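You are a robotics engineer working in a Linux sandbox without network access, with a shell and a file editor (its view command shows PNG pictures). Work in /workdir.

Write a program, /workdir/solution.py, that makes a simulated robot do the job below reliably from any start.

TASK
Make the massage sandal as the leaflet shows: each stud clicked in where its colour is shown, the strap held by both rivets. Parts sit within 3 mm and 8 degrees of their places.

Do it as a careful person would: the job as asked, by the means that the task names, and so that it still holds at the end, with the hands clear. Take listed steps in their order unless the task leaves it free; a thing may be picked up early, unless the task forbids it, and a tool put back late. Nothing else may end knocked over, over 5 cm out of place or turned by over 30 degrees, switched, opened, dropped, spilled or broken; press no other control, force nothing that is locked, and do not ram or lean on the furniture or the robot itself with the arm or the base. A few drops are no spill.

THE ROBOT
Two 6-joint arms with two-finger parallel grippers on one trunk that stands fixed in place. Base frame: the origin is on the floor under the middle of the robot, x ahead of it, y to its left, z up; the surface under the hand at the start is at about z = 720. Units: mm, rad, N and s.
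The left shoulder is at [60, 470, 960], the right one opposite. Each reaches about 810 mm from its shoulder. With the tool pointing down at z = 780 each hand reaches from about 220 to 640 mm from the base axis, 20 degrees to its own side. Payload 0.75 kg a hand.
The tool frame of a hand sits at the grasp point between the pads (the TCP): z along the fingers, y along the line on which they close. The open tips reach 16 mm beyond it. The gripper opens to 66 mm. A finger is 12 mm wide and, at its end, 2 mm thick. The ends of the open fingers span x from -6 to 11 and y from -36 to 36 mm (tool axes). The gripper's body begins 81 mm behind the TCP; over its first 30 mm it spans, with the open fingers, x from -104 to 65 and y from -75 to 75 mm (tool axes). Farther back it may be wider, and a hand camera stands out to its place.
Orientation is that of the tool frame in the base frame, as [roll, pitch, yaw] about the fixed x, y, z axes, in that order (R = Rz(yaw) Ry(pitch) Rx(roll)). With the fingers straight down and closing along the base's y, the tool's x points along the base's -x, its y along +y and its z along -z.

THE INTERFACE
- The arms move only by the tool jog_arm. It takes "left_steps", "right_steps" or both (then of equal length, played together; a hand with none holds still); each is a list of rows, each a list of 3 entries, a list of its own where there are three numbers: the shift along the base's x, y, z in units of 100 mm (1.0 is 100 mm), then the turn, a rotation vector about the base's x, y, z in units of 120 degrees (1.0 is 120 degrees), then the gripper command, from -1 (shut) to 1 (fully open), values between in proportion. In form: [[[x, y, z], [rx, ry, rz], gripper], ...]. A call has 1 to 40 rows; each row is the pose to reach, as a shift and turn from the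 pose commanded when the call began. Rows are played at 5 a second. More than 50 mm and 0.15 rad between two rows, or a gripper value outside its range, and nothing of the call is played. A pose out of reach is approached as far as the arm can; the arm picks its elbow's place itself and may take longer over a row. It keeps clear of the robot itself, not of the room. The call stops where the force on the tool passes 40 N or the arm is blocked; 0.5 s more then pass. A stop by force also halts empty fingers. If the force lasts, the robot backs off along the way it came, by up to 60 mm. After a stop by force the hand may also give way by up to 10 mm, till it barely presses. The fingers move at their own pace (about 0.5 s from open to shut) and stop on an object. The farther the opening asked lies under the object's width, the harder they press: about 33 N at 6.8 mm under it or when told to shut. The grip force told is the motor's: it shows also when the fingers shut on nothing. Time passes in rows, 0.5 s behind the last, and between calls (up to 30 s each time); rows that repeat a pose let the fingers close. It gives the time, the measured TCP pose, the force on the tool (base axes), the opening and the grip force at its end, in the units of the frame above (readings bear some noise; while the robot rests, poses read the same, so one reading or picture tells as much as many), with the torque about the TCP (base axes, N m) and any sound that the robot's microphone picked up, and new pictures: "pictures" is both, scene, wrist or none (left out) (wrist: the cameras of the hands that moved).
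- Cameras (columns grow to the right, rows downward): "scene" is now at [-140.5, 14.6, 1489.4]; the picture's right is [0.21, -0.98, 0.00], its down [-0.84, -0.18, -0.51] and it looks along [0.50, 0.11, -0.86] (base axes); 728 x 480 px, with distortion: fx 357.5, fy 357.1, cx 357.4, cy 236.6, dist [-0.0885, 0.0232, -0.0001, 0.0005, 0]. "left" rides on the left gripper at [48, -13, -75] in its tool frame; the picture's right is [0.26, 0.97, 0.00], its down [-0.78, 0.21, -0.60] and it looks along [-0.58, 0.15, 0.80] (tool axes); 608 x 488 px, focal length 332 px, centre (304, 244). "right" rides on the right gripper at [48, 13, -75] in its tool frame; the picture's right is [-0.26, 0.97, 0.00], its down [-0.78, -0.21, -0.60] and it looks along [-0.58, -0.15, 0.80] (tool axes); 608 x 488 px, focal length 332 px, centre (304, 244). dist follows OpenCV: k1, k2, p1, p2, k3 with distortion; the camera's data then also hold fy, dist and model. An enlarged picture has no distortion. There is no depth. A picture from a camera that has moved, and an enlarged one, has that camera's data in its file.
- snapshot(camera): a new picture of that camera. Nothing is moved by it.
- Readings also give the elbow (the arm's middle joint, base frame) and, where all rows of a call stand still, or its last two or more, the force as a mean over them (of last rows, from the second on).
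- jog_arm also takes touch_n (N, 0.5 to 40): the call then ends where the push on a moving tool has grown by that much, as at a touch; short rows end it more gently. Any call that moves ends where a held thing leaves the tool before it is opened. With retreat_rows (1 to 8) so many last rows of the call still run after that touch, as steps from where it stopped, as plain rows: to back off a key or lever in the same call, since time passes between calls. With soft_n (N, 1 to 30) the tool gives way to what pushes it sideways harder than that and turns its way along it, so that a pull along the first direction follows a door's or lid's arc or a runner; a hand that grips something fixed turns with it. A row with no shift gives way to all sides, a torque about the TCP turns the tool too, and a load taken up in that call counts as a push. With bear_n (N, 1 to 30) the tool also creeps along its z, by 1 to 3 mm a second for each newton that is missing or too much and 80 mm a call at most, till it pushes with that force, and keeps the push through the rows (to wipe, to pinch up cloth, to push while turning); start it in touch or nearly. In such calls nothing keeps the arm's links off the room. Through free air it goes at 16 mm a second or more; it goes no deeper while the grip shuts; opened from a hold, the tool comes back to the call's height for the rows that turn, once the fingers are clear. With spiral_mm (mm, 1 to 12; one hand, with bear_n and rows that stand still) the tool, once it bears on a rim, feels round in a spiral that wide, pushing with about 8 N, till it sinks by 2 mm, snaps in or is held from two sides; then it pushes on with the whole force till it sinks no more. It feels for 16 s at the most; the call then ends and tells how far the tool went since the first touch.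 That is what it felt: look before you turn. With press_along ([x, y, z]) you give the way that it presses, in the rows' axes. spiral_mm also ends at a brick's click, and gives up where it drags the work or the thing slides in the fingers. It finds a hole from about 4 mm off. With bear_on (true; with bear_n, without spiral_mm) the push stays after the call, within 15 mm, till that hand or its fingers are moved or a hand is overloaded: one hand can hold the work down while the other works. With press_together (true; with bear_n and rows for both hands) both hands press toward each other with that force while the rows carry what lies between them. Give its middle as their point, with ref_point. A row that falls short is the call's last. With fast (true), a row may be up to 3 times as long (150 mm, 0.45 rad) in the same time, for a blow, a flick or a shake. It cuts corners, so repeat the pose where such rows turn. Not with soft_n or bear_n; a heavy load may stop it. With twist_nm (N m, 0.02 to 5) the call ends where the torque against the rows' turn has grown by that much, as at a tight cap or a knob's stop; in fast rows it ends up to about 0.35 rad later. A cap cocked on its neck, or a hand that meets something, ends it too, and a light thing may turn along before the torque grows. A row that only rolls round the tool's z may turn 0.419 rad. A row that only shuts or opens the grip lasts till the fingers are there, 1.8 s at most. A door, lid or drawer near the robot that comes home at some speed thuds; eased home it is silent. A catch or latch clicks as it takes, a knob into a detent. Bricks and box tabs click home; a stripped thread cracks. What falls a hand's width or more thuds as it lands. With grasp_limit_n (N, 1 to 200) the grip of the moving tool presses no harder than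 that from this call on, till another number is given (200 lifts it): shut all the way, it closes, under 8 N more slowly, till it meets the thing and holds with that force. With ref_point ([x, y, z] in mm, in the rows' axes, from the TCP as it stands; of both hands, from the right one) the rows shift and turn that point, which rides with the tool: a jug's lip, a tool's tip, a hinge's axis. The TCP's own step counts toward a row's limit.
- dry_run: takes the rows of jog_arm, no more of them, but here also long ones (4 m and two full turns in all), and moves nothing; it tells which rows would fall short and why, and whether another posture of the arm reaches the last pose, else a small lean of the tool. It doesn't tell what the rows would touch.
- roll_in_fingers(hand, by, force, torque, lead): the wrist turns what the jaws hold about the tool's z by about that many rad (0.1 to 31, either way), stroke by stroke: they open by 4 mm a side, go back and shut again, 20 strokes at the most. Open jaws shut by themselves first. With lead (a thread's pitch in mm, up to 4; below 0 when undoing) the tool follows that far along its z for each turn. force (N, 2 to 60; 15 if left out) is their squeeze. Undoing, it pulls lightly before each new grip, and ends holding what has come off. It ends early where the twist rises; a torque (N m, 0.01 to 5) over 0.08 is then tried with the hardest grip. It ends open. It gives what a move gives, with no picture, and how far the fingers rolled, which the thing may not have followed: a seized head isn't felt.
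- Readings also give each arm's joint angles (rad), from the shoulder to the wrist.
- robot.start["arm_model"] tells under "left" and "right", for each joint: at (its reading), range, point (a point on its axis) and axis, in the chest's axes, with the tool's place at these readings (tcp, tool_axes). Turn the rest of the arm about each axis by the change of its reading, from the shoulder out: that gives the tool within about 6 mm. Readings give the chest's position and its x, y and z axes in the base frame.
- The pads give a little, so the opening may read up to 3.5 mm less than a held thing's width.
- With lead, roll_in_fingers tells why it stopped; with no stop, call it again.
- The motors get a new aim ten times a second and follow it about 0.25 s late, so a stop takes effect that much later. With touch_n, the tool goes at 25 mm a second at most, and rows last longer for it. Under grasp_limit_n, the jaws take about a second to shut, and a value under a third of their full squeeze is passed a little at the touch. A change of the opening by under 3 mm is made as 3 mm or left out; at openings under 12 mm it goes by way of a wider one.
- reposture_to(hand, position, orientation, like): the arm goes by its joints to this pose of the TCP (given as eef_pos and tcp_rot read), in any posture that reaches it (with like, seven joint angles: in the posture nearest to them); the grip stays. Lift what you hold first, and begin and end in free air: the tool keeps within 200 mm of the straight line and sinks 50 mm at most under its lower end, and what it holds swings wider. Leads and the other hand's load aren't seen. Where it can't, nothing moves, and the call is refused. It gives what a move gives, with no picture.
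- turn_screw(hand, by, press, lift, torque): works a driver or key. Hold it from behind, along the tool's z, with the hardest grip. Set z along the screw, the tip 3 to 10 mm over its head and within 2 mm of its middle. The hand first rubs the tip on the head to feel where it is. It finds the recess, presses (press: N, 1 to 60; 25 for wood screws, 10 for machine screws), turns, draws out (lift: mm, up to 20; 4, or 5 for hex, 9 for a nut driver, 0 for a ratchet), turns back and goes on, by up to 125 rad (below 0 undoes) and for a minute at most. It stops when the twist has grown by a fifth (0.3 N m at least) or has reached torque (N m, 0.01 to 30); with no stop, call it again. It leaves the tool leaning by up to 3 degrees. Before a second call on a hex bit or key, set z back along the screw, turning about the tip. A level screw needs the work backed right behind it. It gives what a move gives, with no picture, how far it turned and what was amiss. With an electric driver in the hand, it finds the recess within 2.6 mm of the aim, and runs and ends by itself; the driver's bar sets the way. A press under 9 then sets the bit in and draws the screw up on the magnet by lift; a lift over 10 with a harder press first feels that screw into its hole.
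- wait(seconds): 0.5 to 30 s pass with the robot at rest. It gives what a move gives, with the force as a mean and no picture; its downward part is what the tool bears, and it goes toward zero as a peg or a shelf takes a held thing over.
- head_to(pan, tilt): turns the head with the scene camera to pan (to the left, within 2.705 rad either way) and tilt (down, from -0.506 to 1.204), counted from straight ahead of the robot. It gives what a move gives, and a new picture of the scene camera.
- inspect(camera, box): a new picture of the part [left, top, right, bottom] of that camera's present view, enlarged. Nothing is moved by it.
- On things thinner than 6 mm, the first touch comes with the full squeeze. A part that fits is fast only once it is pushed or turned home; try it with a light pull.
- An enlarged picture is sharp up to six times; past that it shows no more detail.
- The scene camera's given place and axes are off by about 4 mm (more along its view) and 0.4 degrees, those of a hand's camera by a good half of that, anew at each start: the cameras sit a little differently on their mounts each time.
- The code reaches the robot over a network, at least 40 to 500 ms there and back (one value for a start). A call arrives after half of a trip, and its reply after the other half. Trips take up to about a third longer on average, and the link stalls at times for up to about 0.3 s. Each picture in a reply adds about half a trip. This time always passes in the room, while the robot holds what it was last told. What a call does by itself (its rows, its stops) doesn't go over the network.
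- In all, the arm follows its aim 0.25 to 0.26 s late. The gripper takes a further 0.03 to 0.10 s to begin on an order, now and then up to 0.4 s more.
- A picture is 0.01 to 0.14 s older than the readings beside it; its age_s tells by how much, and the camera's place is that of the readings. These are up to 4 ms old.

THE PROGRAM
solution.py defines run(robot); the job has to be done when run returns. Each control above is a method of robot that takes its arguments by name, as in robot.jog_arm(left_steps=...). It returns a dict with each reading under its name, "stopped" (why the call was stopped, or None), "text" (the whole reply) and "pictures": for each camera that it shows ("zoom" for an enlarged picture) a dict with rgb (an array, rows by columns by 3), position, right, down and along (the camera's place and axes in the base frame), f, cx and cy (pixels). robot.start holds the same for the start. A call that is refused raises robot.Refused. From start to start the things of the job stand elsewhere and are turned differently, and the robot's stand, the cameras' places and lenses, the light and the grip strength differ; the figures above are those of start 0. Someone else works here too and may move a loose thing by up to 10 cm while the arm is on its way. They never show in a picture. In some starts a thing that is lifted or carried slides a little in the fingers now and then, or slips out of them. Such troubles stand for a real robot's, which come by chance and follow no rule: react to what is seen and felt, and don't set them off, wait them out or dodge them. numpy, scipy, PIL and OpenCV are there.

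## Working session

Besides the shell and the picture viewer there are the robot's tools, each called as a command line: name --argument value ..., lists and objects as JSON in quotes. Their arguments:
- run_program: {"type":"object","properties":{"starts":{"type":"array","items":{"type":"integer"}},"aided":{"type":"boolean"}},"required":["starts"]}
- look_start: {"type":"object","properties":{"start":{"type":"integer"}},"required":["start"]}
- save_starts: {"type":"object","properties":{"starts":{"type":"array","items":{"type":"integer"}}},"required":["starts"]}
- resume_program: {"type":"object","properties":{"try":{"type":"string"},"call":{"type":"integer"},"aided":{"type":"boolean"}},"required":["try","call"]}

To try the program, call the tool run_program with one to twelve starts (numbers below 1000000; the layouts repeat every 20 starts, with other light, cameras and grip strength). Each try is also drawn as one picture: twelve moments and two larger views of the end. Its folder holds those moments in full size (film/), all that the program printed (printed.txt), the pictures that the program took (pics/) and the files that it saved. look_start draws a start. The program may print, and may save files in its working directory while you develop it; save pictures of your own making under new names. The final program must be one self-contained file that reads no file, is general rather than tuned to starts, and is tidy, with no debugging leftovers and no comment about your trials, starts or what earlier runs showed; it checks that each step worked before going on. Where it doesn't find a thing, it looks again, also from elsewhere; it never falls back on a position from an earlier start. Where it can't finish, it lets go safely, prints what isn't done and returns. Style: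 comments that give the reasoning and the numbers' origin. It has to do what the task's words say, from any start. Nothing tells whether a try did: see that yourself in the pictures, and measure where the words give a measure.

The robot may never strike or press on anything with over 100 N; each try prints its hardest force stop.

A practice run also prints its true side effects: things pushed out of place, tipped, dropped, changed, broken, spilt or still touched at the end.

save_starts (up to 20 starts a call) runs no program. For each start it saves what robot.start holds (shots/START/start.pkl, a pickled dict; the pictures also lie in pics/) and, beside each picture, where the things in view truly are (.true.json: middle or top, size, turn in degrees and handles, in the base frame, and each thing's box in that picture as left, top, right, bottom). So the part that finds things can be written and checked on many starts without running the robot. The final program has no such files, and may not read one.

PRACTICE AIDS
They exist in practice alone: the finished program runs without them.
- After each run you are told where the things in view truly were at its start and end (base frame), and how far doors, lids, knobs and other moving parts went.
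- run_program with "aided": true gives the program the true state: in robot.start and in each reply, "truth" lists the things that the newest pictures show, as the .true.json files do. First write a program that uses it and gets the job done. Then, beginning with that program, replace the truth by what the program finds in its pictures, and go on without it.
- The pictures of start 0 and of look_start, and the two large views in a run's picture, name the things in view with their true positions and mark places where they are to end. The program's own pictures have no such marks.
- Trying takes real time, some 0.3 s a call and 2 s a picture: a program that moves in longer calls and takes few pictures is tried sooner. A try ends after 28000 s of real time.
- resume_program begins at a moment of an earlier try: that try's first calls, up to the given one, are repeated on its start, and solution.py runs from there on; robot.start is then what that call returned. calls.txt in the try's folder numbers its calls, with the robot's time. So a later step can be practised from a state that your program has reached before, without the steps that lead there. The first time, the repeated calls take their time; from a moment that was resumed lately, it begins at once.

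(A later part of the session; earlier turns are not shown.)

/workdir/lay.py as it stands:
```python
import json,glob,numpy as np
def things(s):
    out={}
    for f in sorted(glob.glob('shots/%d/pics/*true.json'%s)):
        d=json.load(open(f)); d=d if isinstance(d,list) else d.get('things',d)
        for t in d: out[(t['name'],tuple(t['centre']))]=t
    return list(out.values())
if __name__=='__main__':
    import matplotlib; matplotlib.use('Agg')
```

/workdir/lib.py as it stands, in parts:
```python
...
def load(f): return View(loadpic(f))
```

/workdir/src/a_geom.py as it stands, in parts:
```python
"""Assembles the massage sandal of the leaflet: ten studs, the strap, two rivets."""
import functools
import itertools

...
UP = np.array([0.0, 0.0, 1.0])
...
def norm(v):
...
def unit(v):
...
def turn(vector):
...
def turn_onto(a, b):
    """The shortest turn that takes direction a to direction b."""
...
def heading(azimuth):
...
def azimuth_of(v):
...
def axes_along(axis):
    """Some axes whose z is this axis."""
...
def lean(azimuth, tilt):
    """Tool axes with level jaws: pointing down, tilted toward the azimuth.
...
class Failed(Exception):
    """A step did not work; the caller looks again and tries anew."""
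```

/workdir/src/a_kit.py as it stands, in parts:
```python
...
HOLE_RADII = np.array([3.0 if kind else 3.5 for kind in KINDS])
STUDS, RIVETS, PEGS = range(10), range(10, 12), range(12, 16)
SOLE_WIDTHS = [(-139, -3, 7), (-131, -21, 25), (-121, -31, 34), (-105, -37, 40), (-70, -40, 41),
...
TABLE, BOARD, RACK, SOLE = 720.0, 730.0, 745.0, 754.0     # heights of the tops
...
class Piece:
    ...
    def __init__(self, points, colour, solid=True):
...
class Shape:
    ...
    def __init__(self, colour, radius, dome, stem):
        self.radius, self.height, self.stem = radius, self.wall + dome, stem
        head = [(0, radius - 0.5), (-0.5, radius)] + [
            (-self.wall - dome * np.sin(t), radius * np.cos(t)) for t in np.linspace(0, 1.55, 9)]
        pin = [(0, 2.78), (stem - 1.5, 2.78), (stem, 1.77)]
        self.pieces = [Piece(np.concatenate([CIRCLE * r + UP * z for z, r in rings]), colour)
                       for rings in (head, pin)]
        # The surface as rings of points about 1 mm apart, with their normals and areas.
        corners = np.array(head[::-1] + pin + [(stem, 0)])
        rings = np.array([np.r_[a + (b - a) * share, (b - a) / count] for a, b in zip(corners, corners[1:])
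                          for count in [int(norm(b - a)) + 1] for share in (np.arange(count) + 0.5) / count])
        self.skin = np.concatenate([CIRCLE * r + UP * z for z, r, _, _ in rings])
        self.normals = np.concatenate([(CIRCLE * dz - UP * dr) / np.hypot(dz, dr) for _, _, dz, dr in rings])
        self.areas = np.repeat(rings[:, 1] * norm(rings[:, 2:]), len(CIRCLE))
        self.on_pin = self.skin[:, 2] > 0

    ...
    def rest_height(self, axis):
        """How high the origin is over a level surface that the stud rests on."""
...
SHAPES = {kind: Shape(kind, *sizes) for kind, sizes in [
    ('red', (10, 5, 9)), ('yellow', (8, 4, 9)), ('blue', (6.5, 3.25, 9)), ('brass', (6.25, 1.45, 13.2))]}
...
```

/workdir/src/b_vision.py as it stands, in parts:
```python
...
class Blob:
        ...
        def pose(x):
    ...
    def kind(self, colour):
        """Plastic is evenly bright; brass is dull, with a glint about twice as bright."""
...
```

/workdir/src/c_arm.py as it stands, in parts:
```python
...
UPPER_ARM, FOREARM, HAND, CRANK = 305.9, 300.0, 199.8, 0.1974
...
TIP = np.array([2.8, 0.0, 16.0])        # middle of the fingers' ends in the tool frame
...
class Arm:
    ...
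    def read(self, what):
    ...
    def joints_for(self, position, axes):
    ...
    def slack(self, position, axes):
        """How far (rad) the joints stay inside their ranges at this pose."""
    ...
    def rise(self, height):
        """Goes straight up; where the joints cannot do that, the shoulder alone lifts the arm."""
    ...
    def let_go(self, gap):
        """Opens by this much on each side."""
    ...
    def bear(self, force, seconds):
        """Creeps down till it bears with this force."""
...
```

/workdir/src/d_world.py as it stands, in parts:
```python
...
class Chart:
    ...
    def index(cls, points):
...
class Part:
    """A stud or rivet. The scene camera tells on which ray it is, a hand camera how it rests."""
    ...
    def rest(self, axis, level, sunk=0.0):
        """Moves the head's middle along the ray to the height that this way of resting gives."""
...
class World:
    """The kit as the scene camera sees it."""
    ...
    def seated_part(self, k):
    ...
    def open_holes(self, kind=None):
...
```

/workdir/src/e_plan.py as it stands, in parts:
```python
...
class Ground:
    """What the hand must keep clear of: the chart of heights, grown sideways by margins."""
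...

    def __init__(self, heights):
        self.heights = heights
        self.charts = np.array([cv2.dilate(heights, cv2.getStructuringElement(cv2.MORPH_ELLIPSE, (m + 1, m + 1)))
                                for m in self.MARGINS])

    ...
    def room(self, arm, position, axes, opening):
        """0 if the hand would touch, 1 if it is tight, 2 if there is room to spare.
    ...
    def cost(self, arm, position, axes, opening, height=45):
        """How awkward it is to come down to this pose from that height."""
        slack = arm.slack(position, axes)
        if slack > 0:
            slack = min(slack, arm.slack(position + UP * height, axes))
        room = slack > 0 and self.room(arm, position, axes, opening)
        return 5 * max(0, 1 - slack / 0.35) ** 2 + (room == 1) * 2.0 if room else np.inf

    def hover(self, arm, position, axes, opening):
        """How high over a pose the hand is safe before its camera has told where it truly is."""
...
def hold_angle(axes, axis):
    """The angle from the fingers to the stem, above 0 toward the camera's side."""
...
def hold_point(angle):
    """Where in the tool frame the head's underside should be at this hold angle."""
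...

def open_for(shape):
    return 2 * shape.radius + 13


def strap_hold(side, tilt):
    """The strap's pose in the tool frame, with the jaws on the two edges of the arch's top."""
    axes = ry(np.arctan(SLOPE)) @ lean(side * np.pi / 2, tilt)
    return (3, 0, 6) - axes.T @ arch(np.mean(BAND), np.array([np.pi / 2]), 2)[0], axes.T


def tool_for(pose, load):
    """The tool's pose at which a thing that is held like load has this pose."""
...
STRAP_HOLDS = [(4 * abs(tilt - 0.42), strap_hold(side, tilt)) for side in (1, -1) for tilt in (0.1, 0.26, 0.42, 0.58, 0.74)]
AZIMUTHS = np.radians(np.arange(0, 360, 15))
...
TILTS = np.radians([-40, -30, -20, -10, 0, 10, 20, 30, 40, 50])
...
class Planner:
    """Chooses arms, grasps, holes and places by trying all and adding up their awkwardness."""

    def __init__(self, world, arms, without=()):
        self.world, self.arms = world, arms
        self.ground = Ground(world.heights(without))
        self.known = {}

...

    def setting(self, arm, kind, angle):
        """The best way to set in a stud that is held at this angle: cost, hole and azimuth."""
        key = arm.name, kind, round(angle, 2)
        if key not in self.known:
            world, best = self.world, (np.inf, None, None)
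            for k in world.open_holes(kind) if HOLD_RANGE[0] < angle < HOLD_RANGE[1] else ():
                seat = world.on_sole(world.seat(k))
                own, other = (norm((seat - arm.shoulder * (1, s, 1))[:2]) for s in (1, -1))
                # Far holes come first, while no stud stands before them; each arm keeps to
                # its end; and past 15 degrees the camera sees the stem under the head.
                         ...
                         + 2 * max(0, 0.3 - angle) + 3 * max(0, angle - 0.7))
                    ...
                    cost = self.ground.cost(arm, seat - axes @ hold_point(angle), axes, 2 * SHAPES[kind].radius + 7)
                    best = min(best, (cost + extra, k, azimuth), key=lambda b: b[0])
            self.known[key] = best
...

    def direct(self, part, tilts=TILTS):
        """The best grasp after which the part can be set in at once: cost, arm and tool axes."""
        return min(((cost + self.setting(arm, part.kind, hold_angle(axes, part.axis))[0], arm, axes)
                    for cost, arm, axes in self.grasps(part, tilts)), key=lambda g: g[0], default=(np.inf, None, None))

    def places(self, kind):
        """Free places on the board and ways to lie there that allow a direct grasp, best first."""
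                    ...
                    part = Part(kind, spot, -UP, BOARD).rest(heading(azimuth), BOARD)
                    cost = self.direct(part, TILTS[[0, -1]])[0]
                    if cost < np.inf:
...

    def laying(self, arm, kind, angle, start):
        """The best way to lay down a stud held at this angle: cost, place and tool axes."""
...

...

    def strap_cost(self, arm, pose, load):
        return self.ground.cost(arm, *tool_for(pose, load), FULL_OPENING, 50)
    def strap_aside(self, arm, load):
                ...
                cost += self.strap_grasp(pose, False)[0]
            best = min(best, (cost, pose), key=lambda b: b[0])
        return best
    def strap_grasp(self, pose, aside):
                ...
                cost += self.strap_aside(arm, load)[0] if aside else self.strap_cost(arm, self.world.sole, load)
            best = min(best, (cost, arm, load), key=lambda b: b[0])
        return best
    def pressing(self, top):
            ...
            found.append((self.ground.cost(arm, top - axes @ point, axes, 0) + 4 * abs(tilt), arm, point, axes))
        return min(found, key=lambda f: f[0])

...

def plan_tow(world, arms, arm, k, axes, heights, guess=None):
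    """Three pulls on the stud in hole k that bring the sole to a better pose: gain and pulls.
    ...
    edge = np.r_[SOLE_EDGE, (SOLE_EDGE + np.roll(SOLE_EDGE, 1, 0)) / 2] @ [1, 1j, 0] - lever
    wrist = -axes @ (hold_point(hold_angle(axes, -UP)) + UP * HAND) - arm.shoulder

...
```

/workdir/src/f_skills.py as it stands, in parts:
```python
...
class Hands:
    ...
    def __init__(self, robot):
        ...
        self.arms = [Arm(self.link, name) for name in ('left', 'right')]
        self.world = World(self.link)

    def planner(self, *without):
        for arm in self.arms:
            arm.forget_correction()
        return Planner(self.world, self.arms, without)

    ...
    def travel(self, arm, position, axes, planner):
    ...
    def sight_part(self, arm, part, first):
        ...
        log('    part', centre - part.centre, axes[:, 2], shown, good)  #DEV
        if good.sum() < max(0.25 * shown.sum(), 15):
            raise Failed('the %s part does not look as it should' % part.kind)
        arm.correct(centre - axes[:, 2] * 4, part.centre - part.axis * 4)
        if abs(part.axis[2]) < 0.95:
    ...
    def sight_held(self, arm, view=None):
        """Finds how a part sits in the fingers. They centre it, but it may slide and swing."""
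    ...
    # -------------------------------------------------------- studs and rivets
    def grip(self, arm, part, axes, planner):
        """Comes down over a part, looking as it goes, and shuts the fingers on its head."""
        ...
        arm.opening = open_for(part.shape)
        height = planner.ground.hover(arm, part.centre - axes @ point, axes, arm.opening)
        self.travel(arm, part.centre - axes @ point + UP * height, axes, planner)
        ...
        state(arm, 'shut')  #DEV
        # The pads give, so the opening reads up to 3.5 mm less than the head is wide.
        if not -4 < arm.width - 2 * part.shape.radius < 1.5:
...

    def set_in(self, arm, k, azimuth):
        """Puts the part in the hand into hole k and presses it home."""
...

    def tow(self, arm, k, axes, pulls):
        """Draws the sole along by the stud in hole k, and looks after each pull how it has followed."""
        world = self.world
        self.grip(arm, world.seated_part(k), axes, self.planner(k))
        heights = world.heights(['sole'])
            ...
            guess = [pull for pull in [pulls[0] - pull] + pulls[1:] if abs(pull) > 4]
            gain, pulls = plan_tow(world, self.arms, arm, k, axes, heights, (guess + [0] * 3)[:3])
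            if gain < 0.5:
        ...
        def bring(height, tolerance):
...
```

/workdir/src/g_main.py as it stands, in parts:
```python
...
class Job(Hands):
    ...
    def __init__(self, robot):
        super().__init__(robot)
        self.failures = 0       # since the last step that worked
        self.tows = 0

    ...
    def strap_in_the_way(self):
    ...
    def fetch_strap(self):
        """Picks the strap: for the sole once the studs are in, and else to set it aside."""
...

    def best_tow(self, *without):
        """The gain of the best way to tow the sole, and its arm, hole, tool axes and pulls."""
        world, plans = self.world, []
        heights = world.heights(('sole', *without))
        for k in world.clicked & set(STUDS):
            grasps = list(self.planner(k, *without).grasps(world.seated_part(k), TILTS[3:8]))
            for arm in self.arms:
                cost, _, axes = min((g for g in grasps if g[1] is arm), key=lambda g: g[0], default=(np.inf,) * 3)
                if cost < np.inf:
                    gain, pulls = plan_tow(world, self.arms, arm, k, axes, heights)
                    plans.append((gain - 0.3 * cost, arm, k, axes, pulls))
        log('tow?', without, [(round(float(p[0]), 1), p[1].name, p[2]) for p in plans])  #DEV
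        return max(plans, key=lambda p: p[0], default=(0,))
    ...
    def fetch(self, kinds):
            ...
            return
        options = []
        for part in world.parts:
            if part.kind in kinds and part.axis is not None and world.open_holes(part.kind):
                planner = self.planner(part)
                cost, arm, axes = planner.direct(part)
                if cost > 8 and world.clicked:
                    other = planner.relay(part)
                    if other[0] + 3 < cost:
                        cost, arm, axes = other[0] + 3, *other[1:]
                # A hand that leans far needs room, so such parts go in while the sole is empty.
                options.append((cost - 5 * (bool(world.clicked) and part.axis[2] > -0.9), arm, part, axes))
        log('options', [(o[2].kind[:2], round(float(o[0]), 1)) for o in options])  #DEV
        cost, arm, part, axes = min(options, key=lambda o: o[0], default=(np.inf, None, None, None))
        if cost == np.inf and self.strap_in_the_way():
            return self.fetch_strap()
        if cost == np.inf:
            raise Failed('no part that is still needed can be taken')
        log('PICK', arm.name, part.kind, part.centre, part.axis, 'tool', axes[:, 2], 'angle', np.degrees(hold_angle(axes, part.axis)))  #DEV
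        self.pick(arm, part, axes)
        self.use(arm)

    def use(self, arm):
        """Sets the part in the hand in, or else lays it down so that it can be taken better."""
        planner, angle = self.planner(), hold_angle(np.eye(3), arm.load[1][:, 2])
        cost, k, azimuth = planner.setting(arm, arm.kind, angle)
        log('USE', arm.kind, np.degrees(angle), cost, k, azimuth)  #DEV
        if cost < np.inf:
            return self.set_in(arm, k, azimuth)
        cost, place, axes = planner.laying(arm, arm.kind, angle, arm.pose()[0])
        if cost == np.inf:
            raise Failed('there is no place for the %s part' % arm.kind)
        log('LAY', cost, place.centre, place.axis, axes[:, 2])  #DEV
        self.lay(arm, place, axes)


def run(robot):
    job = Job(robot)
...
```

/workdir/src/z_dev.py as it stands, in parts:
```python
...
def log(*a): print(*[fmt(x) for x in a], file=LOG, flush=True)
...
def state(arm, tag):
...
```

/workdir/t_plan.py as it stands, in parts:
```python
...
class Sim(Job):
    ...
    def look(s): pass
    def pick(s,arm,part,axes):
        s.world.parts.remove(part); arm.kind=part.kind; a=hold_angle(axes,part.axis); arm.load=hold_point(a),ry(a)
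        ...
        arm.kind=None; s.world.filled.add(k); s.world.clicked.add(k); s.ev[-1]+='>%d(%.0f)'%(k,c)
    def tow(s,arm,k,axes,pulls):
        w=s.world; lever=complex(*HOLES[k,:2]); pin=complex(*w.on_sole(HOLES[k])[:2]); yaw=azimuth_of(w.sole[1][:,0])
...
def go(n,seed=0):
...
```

View /workdir/v/a.png

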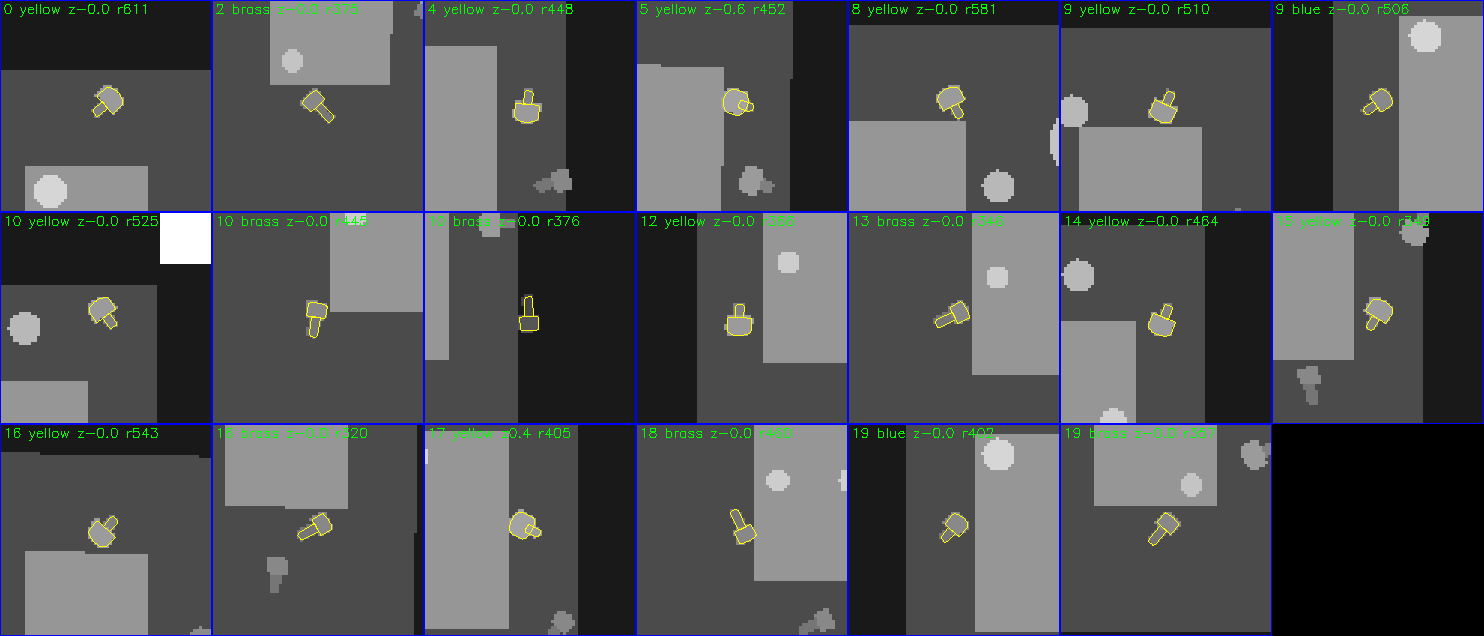

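```bash
cd /workdir && python3 - <<'E'
s=open('src/e_plan.py').read()
def sub(old,new):
    global s
    assert s.count(old)==1,(s.count(old),old); s=s.replace(old,new)
def between(a,b,new):
    global s
    i=s.index(a); j=s.index(b,i); s=s[:i]+new+s[j:]
sub('''    def __init__(self, heights):
        self.heights = heights
''','''    def __init__(self, heights, doubt):
        self.doubt, self.random = doubt, np.random.default_rng(doubt)
''')
sub('''        return 5 * max(0, 1 - slack / 0.35) ** 2 + (room == 1) * 2.0 if room else np.inf
''','''        if not room:
            return np.inf
        # After failures chance has a say, so that the same way is not tried again and again.
        return 5 * max(0, 1 - slack / 0.35) ** 2 + (room == 1) * 2.0 + min(self.doubt, 3) * self.random.random()
''')
between("def open_for(shape):","def strap_hold(",'''# How to grip a part: the tool's axes, the part's origin in the tool frame, the width
# between the pads when they hold it, and their opening before that.
Grasp = collections.namedtuple('Grasp', 'cost arm axes point width opening', defaults=(None,) * 5)


def cheapest(options, nothing=Grasp(np.inf)):
    """The option whose first entry, its cost, is least."""
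    return min(options, key=lambda option: option[0], default=nothing)


''')
between("    def __init__(self, world, arms, without=()):","    def setting(",'''    def __init__(self, world, arms, without, doubt):
        self.world, self.arms = world, arms
        self.ground = Ground(world.heights(without), doubt)
        self.known = {}

    def feasible(self, part, grasps):
        """Those of these grasps that an arm can reach, each with its whole cost."""
        for grasp, arm in itertools.product(grasps, self.arms):
            if norm((part.centre - arm.shoulder)[:2]) < 760:
                cost = self.ground.cost(arm, part.centre - grasp.axes @ grasp.point, grasp.axes, grasp.opening)
                if cost < np.inf:
                    yield grasp._replace(cost=grasp.cost + cost, arm=arm)

    def grasps(self, part, tilts=TILTS):
        """All ways to grip a part across its head with level jaws."""
        azimuths = AZIMUTHS if abs(part.axis[2]) > 0.95 else azimuth_of(part.axis) + np.array([0, np.pi])
        width = 2 * part.shape.radius
        return self.feasible(part, (
            Grasp(0.3 * abs(tilt), None, axes, hold_point(hold_angle(axes, part.axis)), width, width + 13)
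            for azimuth, tilt in itertools.product(azimuths, tilts) for axes in [lean(azimuth, tilt)]))

    def cramped_grasps(self, part):
        """Ways to grip a part that lies close to something: by head or stem with the jaws
        rolled about it, or from end to end. They open less, and serve only to lay it elsewhere."""
        shape, axis = part.shape, part.axis
        azimuths = AZIMUTHS if abs(axis[2]) > 0.95 else azimuth_of(axis) + np.array([0, np.pi])
        holds = [(1 + 4 * abs(roll), turn(axis * roll) @ heading(azimuth + np.pi / 2), along, width)
                 for azimuth in azimuths for roll in (0, 0.2, -0.2, 0.4, -0.4)[:1 if abs(axis[2]) > 0.95 else 5]
                 for along, width in ((-shape.wall / 2, 2 * shape.radius), (0.75 * shape.stem, 2 * PIN))]
        holds += [(2, side * axis, (shape.stem - shape.height) / 2, shape.stem + shape.height)
                  for side in (1, -1) if abs(axis[2]) < 0.5]
        found = []
        for (cost, jaws, along, width), tilt, (depth, play) in itertools.product(holds, TILTS, ((3, 10), (2, 6))):
            axes = lean(azimuth_of(jaws) - np.pi / 2, tilt)
            axes = turn_onto(axes[:, 1], jaws) @ axes
            # The fingers widen by 20 degrees; on the stem they must lean away from the head by as much.
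            if along < 0.5 * shape.stem or abs(hold_angle(axes, axis)) > 1.88:
                found.append(Grasp(cost + 0.3 * abs(tilt) + (10 - play) / 2, None, axes,
                                   TIP - UP * depth - axes.T @ axis * along, width, width + play))
        return self.feasible(part, found)

''')
between("    def direct(self, part","    def places(",'''    def direct(self, part, tilts=TILTS):
        """The best grasp after which the part can be set in at once."""
        return cheapest(g._replace(cost=g.cost + self.setting(g.arm, part.kind, hold_angle(g.axes, part.axis))[0])
                        for g in self.grasps(part, tilts))

''')
sub("cost = self.direct(part, TILTS[[0, -1]])[0]","cost = self.direct(part, TILTS[[0, -1]]).cost")
between("    def laying(","    def strap_cost(",'''    def laying(self, arm, kind, point, axis, opening, start):
        """The best way to lay down a part that is held so: cost and the tool's pose."""
        leans = []
        for tilt in TILTS:
            along = lean(0, tilt) @ axis
            # Let go from 30 degrees it still falls onto its side, more surely if its stem is the lower end.
            if -0.55 < along[2] < 0.5:
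                leans.append((max(-4 * along[2], 8 * along[2]) + 0.3 * abs(tilt), tilt, along))
        best = (np.inf, None, None)
        for extra, tilt, along in sorted(leans, key=lambda option: option[0])[:2]:
            height = BOARD + SHAPES[kind].rest_height(along)
            for later, part in self.places(kind):
                if later + extra > best[0]:
                    break
                axes = lean(azimuth_of(part.axis) - azimuth_of(along), tilt)
                position = np.r_[part.centre[:2], height] - axes @ point
                cost = later + extra + 0.004 * norm(part.centre - start)
                best = cheapest([best, (cost + self.ground.cost(arm, position + UP * 2, axes, opening), position, axes)])
        return best

    def relay(self, part):
        """The best grasp after which the part can be laid down better."""
        best = Grasp(np.inf)
        for grasps in (self.grasps, self.cramped_grasps):
            tried = set()
            for g in sorted(grasps(part), key=lambda g: g.cost):
                axis = g.axes.T @ part.axis
                key = g.arm, g.width, *np.round(axis, 1)
                if key not in tried and g.cost < best.cost:
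                    tried.add(key)
                    cost = self.laying(g.arm, part.kind, g.point, axis, g.opening, part.centre)[0]
                    best = cheapest([best, g._replace(cost=g.cost + cost)])
            if best.cost < 9 and not self.ground.doubt:
                break
        return best

''')
sub("best = min(best, (cost + extra, k, azimuth), key=lambda b: b[0])","best = cheapest([best, (cost + extra, k, azimuth)])")
sub("best = min(best, (cost, pose), key=lambda b: b[0])","best = cheapest([best, (cost, pose)])")
sub("best = min(best, (cost, arm, load), key=lambda b: b[0])","best = cheapest([best, (cost, arm, load)])")
s=s.replace("return min(found, key=lambda f: f[0])","return cheapest(found)")
open('src/e_plan.py','w').write(s)

s=open('src/a_geom.py').read(); sub("import functools\n","import collections\nimport functools\n"); open('src/a_geom.py','w').write(s)
s=open('src/a_kit.py').read()
sub("pin = [(0, 2.78), (stem - 1.5, 2.78), (stem, 1.77)]","pin = [(0, PIN), (stem - 1.5, PIN), (stem, PIN - 1)]")
sub("STUDS, RIVETS, PEGS =","PIN = 2.78      # radius of a stem\nSTUDS, RIVETS, PEGS =")
open('src/a_kit.py','w').write(s)

s=open('src/f_skills.py').read()
sub("        self.world = World(self.link)\n","        self.world = World(self.link)\n        self.failures = 0       # since the last step that worked\n")
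sub("return Planner(self.world, self.arms, without)","return Planner(self.world, self.arms, without, self.failures)")
sub('''        if good.sum() < max(0.25 * shown.sum(), 15):
            raise Failed('the %s part does not look as it should' % part.kind)
''','''        if shown.sum() < 30 and not first:      # the fingers hide it
            return
        if good.sum() < max(0.25 * shown.sum(), 15):
            raise Failed('the %s part does not look as it should' % part.kind)
''')
between("    def grip(self, arm, part, axes, planner):","        height = planner.ground.hover(arm, part.centre",'''    def grip(self, part, grasp, planner):
        """Comes down over a part, looking as it goes, and shuts the fingers on it."""
        arm, axes, point, planned = grasp.arm, grasp.axes, grasp.point, part.axis
        arm.opening = grasp.opening
''')
between("        # The pads give, so the opening","    def set_in(",'''        # The pads give, so the opening reads up to 3.5 mm less than the part is wide.
        if not -4 < arm.width - grasp.width < 1.5:
            raise Failed('the fingers missed a %s part' % part.kind)

    def pick(self, part, grasp):
        arm = grasp.arm
        try:
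            self.grip(part, grasp, self.planner(part))
        finally:
            self.world.parts.remove(part)       # whatever came of it, it may have moved
        arm.kind = part.kind
        arm.rise(45)
        if held_to_set_in(arm):
            self.sight_held(arm)

    def lay(self, arm, position, axes):
        """Lays the part in the hand down on the board."""
        self.travel(arm, position + UP * 45, axes, self.planner())
        arm.bring(np.zeros(3), position + UP * 8, axes, 3, pace=15)
        arm.bear(3, 2.4)
        state(arm, 'laid %.1f' % (arm.pose()[0] - position)[2])  #DEV
        arm.let_go(4)
        arm.rise(45)

''')
sub('''    def tow(self, arm, k, axes, pulls):''','''    def tow(self, k, grasp, pulls):''')
sub('''        world = self.world
        self.grip(arm, world.seated_part(k), axes, self.planner(k))''','''        world, arm = self.world, grasp.arm
        self.grip(world.seated_part(k), grasp, self.planner(k))''')
sub("plan_tow(world, self.arms, arm, k, axes, heights, (guess + [0] * 3)[:3])","plan_tow(world, self.arms, k, grasp, heights, (guess + [0] * 3)[:3])")
open('src/f_skills.py','w').write(s)

s=open('src/e_plan.py').read()
sub("def plan_tow(world, arms, arm, k, axes, heights, guess=None):","def plan_tow(world, arms, k, grasp, heights, guess=None):")
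sub("wrist = -axes @ (hold_point(hold_angle(axes, -UP)) + UP * HAND) - arm.shoulder","wrist = -grasp.axes @ (grasp.point + UP * HAND) - grasp.arm.shoulder")
sub('''# How to grip a part:''','''def held_to_set_in(arm):
    """Whether the hand holds its part by the head, with the stem free and about ahead."""
    return arm.load[1][2, 2] > 0.45 and arm.width > 2 * PIN + 2


# How to grip a part:''')
open('src/e_plan.py','w').write(s)

s=open('src/g_main.py').read()
sub("        self.failures = 0       # since the last step that worked\n","")
between("    def best_tow(","        log('tow?'",'''    def best_tow(self, *without):
        """The gain of the best way to tow the sole, and its hole, grasp and pulls."""
        world, plans = self.world, []
        heights = world.heights(('sole', *without))
        for k in world.clicked & set(STUDS):
            grasps = list(self.planner(k, *without).grasps(world.seated_part(k), TILTS[3:8]))
            for arm in self.arms:
                grasp = cheapest(g for g in grasps if g.arm is arm)
                if grasp.cost < np.inf:
                    gain, pulls = plan_tow(world, self.arms, k, grasp, heights)
                    plans.append((gain - 0.3 * grasp.cost, k, grasp, pulls))
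''')
sub("p[1].name, p[2])","p[2].arm.name, p[1])")
between("        options = []\n","def run(robot)",'''        options = []
        for part in world.parts:
            if part.kind in kinds and part.axis is not None and world.open_holes(part.kind):
                planner = self.planner(part)
                grasp = planner.direct(part)
                if grasp.cost > 8 and (world.clicked or self.failures):
                    relay = planner.relay(part)
                    grasp = cheapest([grasp, relay._replace(cost=relay.cost + 3)])
                # A hand that leans far needs room, so such parts go in while the sole is empty.
                options.append((grasp.cost - 5 * (bool(world.clicked) and part.axis[2] > -0.9), part, grasp))
        log('options', [(o[1].kind[:2], round(float(o[0]), 1)) for o in options])  #DEV
        cost, part, grasp = cheapest(options, (np.inf, None, None))
        if cost == np.inf and self.strap_in_the_way():
            return self.fetch_strap()
        if cost == np.inf:
            raise Failed('no part that is still needed can be taken')
        log('PICK', grasp.arm.name, part.kind, part.centre, part.axis, 'tool', grasp.axes[:, 2], 'angle', np.degrees(hold_angle(grasp.axes, part.axis)), 'width', grasp.width, grasp.opening)  #DEV
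        self.pick(part, grasp)
        self.use(grasp.arm)

    def use(self, arm):
        """Sets the part in the hand in, or else lays it down so that it can be taken better."""
        planner, point, axis = self.planner(), arm.load[0], arm.load[1][:, 2]
        if held_to_set_in(arm):
            cost, k, azimuth = planner.setting(arm, arm.kind, hold_angle(np.eye(3), axis))
            log('USE', arm.kind, np.degrees(hold_angle(np.eye(3), axis)), cost, k, azimuth)  #DEV
            if cost < np.inf:
                return self.set_in(arm, k, azimuth)
        cost, position, axes = planner.laying(arm, arm.kind, point, axis, arm.width + 10, arm.pose()[0])
        if cost == np.inf:
            raise Failed('there is no place for the %s part' % arm.kind)
        log('LAY', cost, position + axes @ point, axes @ axis, axes[:, 2])  #DEV
        self.lay(arm, position, axes)


''')
open('src/g_main.py','w').write(s)

s=open('t_plan.py').read()
between("    def pick(s,arm","    def set_in(",'''    def pick(s,part,g):
        arm=g.arm; s.world.parts.remove(part); arm.kind=part.kind; a=hold_angle(g.axes,part.axis); arm.load=g.point,g.axes.T@axes_along(part.axis); arm.width=g.width-1.5
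        tag='' if g.opening-g.width>12 else '[%s r%d p%d]'%('stem' if g.width<6 else 'end' if abs(arm.load[1][1,2])>.9 else 'head',np.degrees(np.arcsin(g.axes[2,1])),g.opening-g.width)
        s.ev.append('%s%s%+d%s'%(arm.name[0].upper(),part.kind[:2],round(np.degrees(a)),tag))
    def lay(s,arm,position,axes):
        ax=unit(axes@arm.load[1][:,2]*(1,1,0)); c=position+axes@arm.load[0]
        s.world.parts.append(Part(arm.kind,c-ax*SHAPES[arm.kind].height*.45,-UP,BOARD).rest(ax,BOARD)); arm.kind=None; s.ev[-1]+='>lay'
''')
sub("def tow(s,arm,k,axes,pulls):","def tow(s,k,grasp,pulls):")
open('t_plan.py','w').write(s)
E
export OMP_NUM_THREADS=1; (python3 t_plan.py 0 0 1 2 3 4 5 6 7 8 9 > /tmp/p0.txt 2>&1 &  python3 t_plan.py 0 10 11 12 13 14 15 16 17 18 19 > /tmp/p1.txt 2>&1; wait); cat /tmp/p0.txt /tmp/p1.txt | cut -c1-620
```

```text
0 12 Lre+20>3(0) Lstrap>aside TOW(420,151,-36|3) Lye+50>8(0) Lbl+20>9(0) Lbl+20>5(0) Lre-140>lay Lre+50>7(0) Lye+150>lay Lye+50>6(0) Rye-90[head r-22 p10]>lay Lye+50>1(0) Lbl+40>2(0) Rye+40>4(3) Rre+50>lay Lre+50>0(0) Lstrap>sole Rbr+70>lay Lbr+50>11(1) Rbr+70>lay Lbr+50>10(2) OK 38s
1 12 Rbl+20>9(0) Rstrap>aside TOW(359,-18,-134|0) Rye+50>1(0) Lbl-90>lay Lbl+50>2(0) Lre+20>0(0) Rre+80>lay Rre+50>3(0) Lye-110>lay Lye+50>4(0) Rye+90>lay Rye+50>6(0) Lbl+20>5(0) Lye+20>8(0) Lre+30>7(1) Rstrap>sole Rbr-110>lay Lbr+50>11(0) Rbr+100[head r0 p10]>lay Lbr+50>10(3) OK 24s
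2 12 Lye+20>1(0) Lstrap>aside TOW(354,47,-49|1) Rye-40>8(0) Lye+50>6(0) Rbl+20>9(0) Lbl-90>lay Lbl+50>5(0) Lre+20>7(0) Lbl+90>lay Lbl+50>2(0) Lre+20>3(0) Rre+30>0(1) Rye+150>lay Rye+50>4(0) Lstrap>sole Rbr+20>11(2) Rbr+130[stem r11 p10]>lay Lbr+50>10(2) OK 21s
3 12 Rbl+20>5(0) Rstrap>aside TOW(341,-98,-57|1) Rre+20>7(0) Rye+20>8(0) Rye+80>lay Rye+50>6(0) Rre+20>3(0) Rye+30>4(0) Lbl-90>lay Lbl+50>2(0) Lre-90>lay Lre+50>0(0) Rye-90>lay Rye-40>1(0) FAIL no part that is still needed can be taken [('blue', [297.0, -30.0, 736.0], [0.3, -0.9, -0.0]), ('brass', [309.0, -444.0, 736.0], [0.9, 0.5, -0.0]), ('brass', [316.0, -478.0, 736.0], [-0.8, 0.6, -0.0])] 30s
4 12 Rre+30>7(1) TOW(392,-75,-5|1) Rbl+20>9(0) Lbl+50>2(0) Lye+70>lay Rye+50>8(0) Lye-90>lay Lye+50>1(0) Lre+20>3(0) Lbl+70>lay Rbl+50>5(0) Rye+110>lay Rye+50>6(0) Lre+20>0(0) Rye+110[stem r0 p10]>lay Rye+50>4(0) Lstrap>aside Lstrap>sole Rbr+50>11(0) Rbr+20>10(0) OK 27s
5 12 Rbl+20>2(0) Rstrap>aside TOW(393,-73,-66|1) Lye+50>1(0) Rre-80>lay Rre+50>7(0) Rye+90>lay Rye+50>8(0) Lre+20>3(0) Lre+20>0(0) Lbl-90>lay Rbl+50>9(0) Lbl+90>lay Lbl+50>5(1) Lye+80[head r-11 p10]>lay Rye+50>6(0) Rye+104[head r18 p6]>lay Rye+50>4(0) Rstrap>sole Rbr-100>lay Rbr+50>11(1) Rbr-100>lay Rbr+50>10(4) OK 38s
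6 12 Rye+30>4(1) Rstrap>aside TOW(404,-47,-51|1) Rye+50>8(0) Rbl+20>9(0) Rre+20>7(0) Lbl-90>lay Lbl+50>2(0) Lye-90>lay Lye+50>1(0) Lre+20>3(0) Lre+20>0(0) Lbl+30>5(0) Lye+110>lay Lye+50>6(1) Rstrap>sole Rbr+50>11(1) Rbr+40>10(4) OK 18s
7 12 Rre+20>7(0) Rstrap>aside TOW(380,-86,-222|1) Rbl+20>2(0) Rye+20>1(0) Rre+60>lay Rre+50>0(0) Lye+50>8(0) Rye+90>lay Rye+50>4(0) Lbl+90>lay Lbl+50>9(0) Lbl+30>5(1) Lye-110>lay Lye+50>6(0) Lre+40>3(2) Rstrap>sole Rbr+50>10(0) Rbr-110>lay Rbr+50>11(0) OK 23s
8 12 Rbl+20>9(0) Lstrap>aside TOW(399,-132,-131|2) Rye+90>lay Rye+50>1(0) Lbl+70>lay Rbl+50>2(0) Lye+70>lay Rye+50>4(0) Lbl+70>lay Rbl+50>5(0) Rye+90>lay Rye+50>6(0) Lre+30>0(2) Rre+140>lay Rre+50>3(0) Lre+50>lay Rre+50>7(0) Lye+90[head r0 p6]>lay Rye+50>8(0) FAIL the strap is out of reach [('brass', [420.0, -260.0, 745.0], [-0.0, -0.0, -1.0]), ('brass', [365.0, -354.0, 736.0], [0.6, 0.8, -0.0])] 39s
9 12 Rre+20>3(0) TOW(446,-157,-174|4) Rbl+20>2(0) Lbl+110>lay Rbl+50>5(0) Lye-100>lay Rye+50>1(0) Lye-130>lay Rye+50>4(0) Rye+130>lay Rye+50>6(0) Lbl+110[stem r-11 p10]>lay Rbl+50>9(0) Lstrap>aside TOW(405,-67,-238|1) Lre+20>7(0) Rye-80[head r-22 p6]>lay Rye+50>8(0) Lre+50>lay Rre+50>0(0) Lstrap>sole Rbr+50>11(0) Rbr+80>lay Rbr+50>10(0) OK 46s
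10 12 Lbl+20>9(0) Lstrap>aside TOW(360,99,129|1) Lye+50>4(0) Lbl+50>2(0) Lye-90>lay Lye+50>8(0) Rye+50>1(0) Lre+20>0(0) Lre+20>3(0) Rbl+30>5(1) Rye+79[end r0 p10]>lay Lye+50>6(0) Rre+30>7(1) Lstrap>sole Rbr+120[stem r0 p10]>lay Rbr+50>10(1) FAIL no part that is still needed can be taken [('brass', [384.0, -278.0, 726.0], [1.0, 0.0, -0.0])] 16s
11 11 Rye+20>4(0) TOW(389,-59,-5|2) Lye+50>6(1) Rbl+20>9(0) Rre+140>lay Rre+50>7(0) Lre+50>3(0) Lbl+90>lay Lbl+50>5(1) Rye+70>lay Rye+50>8(0) Lbl+20>2(0) Lre+20>0(0) Lye+39[end r0 p10]>lay Lye+50>1(0) Rstrap>sole Rbr+30>11(0) FAIL no part that is still needed can be taken [] 46s
12 12 Lre+20>0(0) TOW(367,80,-32|2) Lre+100>lay Lre+50>7(0) Lye-90>lay Lye+50>6(0) Lbl+20>9(0) Rye+30>8(0) Lbl+41[end r0 p10]>lay Lbl+50>5(0) Rye+90>lay Rye+50>4(1) Lye-53[end r0 p10]>lay Lye+50>1(0) Rre+30>3(1) Rbl+40>2(0) Rstrap>sole Rbr-100>lay Lbr+50>10(1) Rbr+30>11(3) OK 22s
13 12 Rbl+20>2(0) Rstrap>aside TOW(391,-107,-15|1) Rye+50>8(0) Rbl+90>lay Rbl+50>9(0) Rye-90>lay Rye+50>6(0) Rre+20>7(0) Rre+20>3(0) Lbl+100>lay Rbl+50>5(0) Lye+50>1(0) Rye-130>lay Rye+50>4(0) Lre+20>0(0) Rstrap>sole Rbr+50>11(0) Rbr-120[stem r0 p10]>lay Rbr+50>10(0) OK 34s
14 12 Lye+20>1(0) TOW(389,106,-18|1) Lbl+50>9(0) Lbl+50>5(0) Lre+20>7(0) Lye-110>lay Lye+50>6(0) Lre+20>3(0) Rye+30>8(2) Rbl+30>2(1) Rre+30>0(1) Rye+56[end r0 p10]>lay Lye+50>4(0) Lstrap>sole Rbr+50>11(3) Rbr+50>lay Lbr+50>10(0) OK 15s
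15 12 Rbl+30>5(0) TOW(357,55,-46|1) Rye+50>6(0) Lre+20>7(0) Lye-80>lay Lye+50>1(0) Lye+80>lay Lye+50>8(0) Lre-122>lay Lre+50>3(0) Lbl+80>lay Lbl+50>2(0) Rre+40>0(1) Rye+50[head r22 p6]>4(1) Rstrap>aside FAIL no part that is still needed can be taken [('blue', [326.0, 93.0, 736.0], [0.9, -0.5, -0.0]), ('brass', [340.0, -296.0, 736.0], [-1.0, -0.1, -0.0]), ('brass', [290.0, -369.0, 736.0], [0.9, 0.5, -0.0])] 25s
16 12 Rbl+30>5(0) TOW(386,-111,-27|1) Rye+90>lay Rye+50>8(0) Rre+20>7(0) Lye+50>4(1) Rye+20>6(0) Lre+30>3(0) Lbl-80>lay Lbl+50>2(1) Lre+140>lay Lre+50>0(0) Lbl-90>lay Rbl+50>9(0) Lye-70[head r-22 p6]>lay Lye-40>1(1) Rstrap>sole Rbr+60>lay Rbr+50>11(0) Rbr-120[stem r0 p10]>lay Rbr+50>10(0) OK 28s
17 12 Lye+20>1(0) Rstrap>aside TOW(361,99,-45|1) Lye+80>lay Lye+50>6(0) Lre+20>7(0) Lbl+20>9(0) Lre+20>3(0) Lbl+20>5(0) Rye+90>lay Rye+50>8(0) Rye+114[stem r0 p10]>lay Lye+50>4(0) Rbl+30>2(1) Rre+40>0(2) Rstrap>sole Rbr+50>11(3) Rbr+50>lay Lbr+50>10(2) OK 21s
18 11 Lre+20>0(0) TOW(356,137,-50|1) Lye+50>6(0) Lbl+20>9(0) Lre+140>lay Lre+50>7(0) Rye+30>8(1) Rbl+40>5(2) Rre+40>3(4) Rye+90[head r-11 p10]>lay Rye-40>4(2) Lstrap>aside FAIL no part that is still needed can be taken [('blue', [310.0, 198.0, 736.0], [-1.0, 0.1, -0.0]), ('brass', [392.0, -151.0, 736.0], [0.9, 0.5, -0.0]), ('brass', [329.0, -202.0, 736.0], [-0.5, 0.9, -0.0])] 12s
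19 12 Lre+20>0(0) Rstrap>aside TOW(362,11,-48|1) Lye+50>6(0) Rye-70>lay Rye+50>8(0) Rbl+20>9(0) Rre+20>7(0) Lbl+50>5(0) Rye-40>4(0) Lre+20>3(0) Lye-100>lay Lye+50>1(0) Lbl-130[stem r11 p10]>lay Lbl+50>2(0) Rstrap>sole Rbr+20>11(0) Rbr+120[stem r0 p10]>lay Lbr+50>10(2) OK 21s
```

```bash
cd /workdir && grep -c cramped_grasps src/e_plan.py && cat > /tmp/t8.py <<'E'
import sys; sys.path.insert(0,'/workdir')
from t_plan import *
s=go(8,0); w=s.world; pl=s.planner('strap')
print(w.strap[0],np.degrees(azimuth_of(w.strap[1][:,0])),w.sole[0])
for a in s.arms:
    for ex,load in STRAP_HOLDS:
        P,A=tool_for(w.sole,load); P2,A2=tool_for(w.strap,load)
        print(a.name,np.round(A[:,2],1),'sole: slack %.2f'%a.slack(P,A),np.round(a.joints_for(P,A),1),pl.ground.room(a,P,A,66),'| strap slack %.2f'%a.slack(P2,A2),np.round(a.joints_for(P2,A2),1),pl.ground.room(a,P2,A2,66))
E
OMP_NUM_THREADS=1 python3 /tmp/t8.py | cut -c1-250
```

```text
2
8 12 Rbl+20>9(0) Lstrap>aside TOW(399,-132,-131|2) Rye+90>lay Rye+50>1(0) Lbl+70>lay Rbl+50>2(0) Lye+70>lay Rye+50>4(0) Lbl+70>lay Rbl+50>5(0) Rye+90>lay Rye+50>6(0) Lre+30>0(2) Rre+140>lay Rre+50>3(0) Lre+50>lay Rre+50>7(0) Lye+90[head r0 p6]>lay Ry
[349.21539031 438.         727.        ] 29.999999999999996 [ 399.8119334 -132.528477   754.       ]
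left [ 0.2  0.1 -1. ] sole: slack -0.35 [ 1.2  1.3  0.2 -0.2  1.6  0.4] 2 | strap slack 0.53 [0.  0.4 2.1 0.  0.9 2.1] 2
left [ 0.3 -0.  -0.9] sole: slack -0.35 [ 1.2  1.3  0.2 -0.3  1.5  0.4] 2 | strap slack 0.64 [ 0.1  0.5  2.  -0.1  1.   2.2] 2
left [ 0.4 -0.1 -0.9] sole: slack -0.35 [ 1.2  1.3  0.2 -0.4  1.3  0.5] 2 | strap slack 0.54 [ 0.2  0.5  1.9 -0.2  1.1  2.4] 2
left [ 0.5 -0.2 -0.8] sole: slack -0.35 [ 1.2  1.3  0.2 -0.5  1.2  0.5] 2 | strap slack 0.46 [ 0.2  0.6  1.8 -0.3  1.3  2.4] 2
left [ 0.6 -0.3 -0.7] sole: slack -0.01 [ 1.2  1.2  0.6 -0.7  0.9  0.7] 2 | strap slack 0.41 [ 0.3  0.7  1.8 -0.4  1.4  2.5] 2
left [ 0.1  0.2 -1. ] sole: slack -0.35 [ 1.1  1.3  0.2 -0.1  1.8 -2.7] 2 | strap slack 0.42 [-0.1  0.4  2.1  0.2  0.8 -1.3] 2
left [-0.1  0.3 -0.9] sole: slack -0.35 [ 1.1  1.3  0.2 -0.1  1.9 -2.7] 2 | strap slack 0.37 [-0.1  0.4  2.2  0.5  0.8 -1.5] 2
left [-0.2  0.4 -0.9] sole: slack -0.35 [ 1.1  1.3  0.2 -0.   2.1 -2.7] 2 | strap slack 0.37 [-0.2  0.4  2.2  0.7  0.7 -1.8] 2
left [-0.3  0.5 -0.8] sole: slack -0.35 [ 1.1  1.4  0.2  0.1  2.2 -2.7] 2 | strap slack 0.41 [-0.3  0.4  2.3  0.9  0.8 -2.1] 2
left [-0.4  0.6 -0.7] sole: slack -0.35 [ 1.1  1.4  0.2  0.1  2.3 -2.7] 2 | strap slack 0.50 [-0.4  0.4  2.3  1.1  0.9 -2.3] 2
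right [ 0.2  0.1 -1. ] sole: slack 0.26 [ 0.8  0.4  1.9 -0.2  0.6  1.7] 2 | strap slack -0.35 [ 1.2  1.4  0.2  0.2  1.7 -0.9] 2
right [ 0.3 -0.  -0.9] sole: slack 0.31 [ 0.9  0.4  1.9 -0.4  0.7  2. ] 2 | strap slack -0.35 [ 1.2  1.4  0.2  0.3  1.6 -0.9] 2
right [ 0.4 -0.1 -0.9] sole: slack 0.40 [ 1.   0.5  1.9 -0.7  0.8  2.2] 2 | strap slack -0.35 [ 1.1  1.4  0.2  0.5  1.5 -0.9] 2
right [ 0.5 -0.2 -0.8] sole: slack 0.52 [ 1.   0.5  1.8 -0.8  0.9  2.4] 2 | strap slack -0.35 [ 1.1  1.4  0.2  0.6  1.4 -1. ] 2
right [ 0.6 -0.3 -0.7] sole: slack 0.40 [ 1.1  0.6  1.8 -0.9  1.   2.5] 2 | strap slack -0.35 [ 1.1  1.4  0.2  0.7  1.3 -1. ] 2
right [ 0.1  0.2 -1. ] sole: slack 0.29 [ 0.7  0.4  1.9  0.2  0.7 -1.9] 2 | strap slack -0.35 [1.2 1.4 0.2 0.1 1.8 2.3] 2
right [-0.1  0.3 -0.9] sole: slack 0.37 [ 0.6  0.5  1.8  0.4  0.8 -2.1] 2 | strap slack -0.35 [ 1.3  1.4  0.2 -0.1  1.9  2.3] 2
right [-0.2  0.4 -0.9] sole: slack 0.49 [ 0.6  0.5  1.8  0.6  0.9 -2.3] 2 | strap slack -0.35 [ 1.3  1.4  0.2 -0.2  2.   2.2] 2
right [-0.3  0.5 -0.8] sole: slack 0.46 [ 0.5  0.6  1.7  0.7  1.  -2.4] 2 | strap slack -0.35 [ 1.3  1.4  0.2 -0.3  2.1  2.2] 2
right [-0.4  0.6 -0.7] sole: slack 0.37 [ 0.5  0.6  1.7  0.8  1.2 -2.5] 2 | strap slack -0.35 [ 1.3  1.4  0.2 -0.5  2.2  2.1] 2
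```

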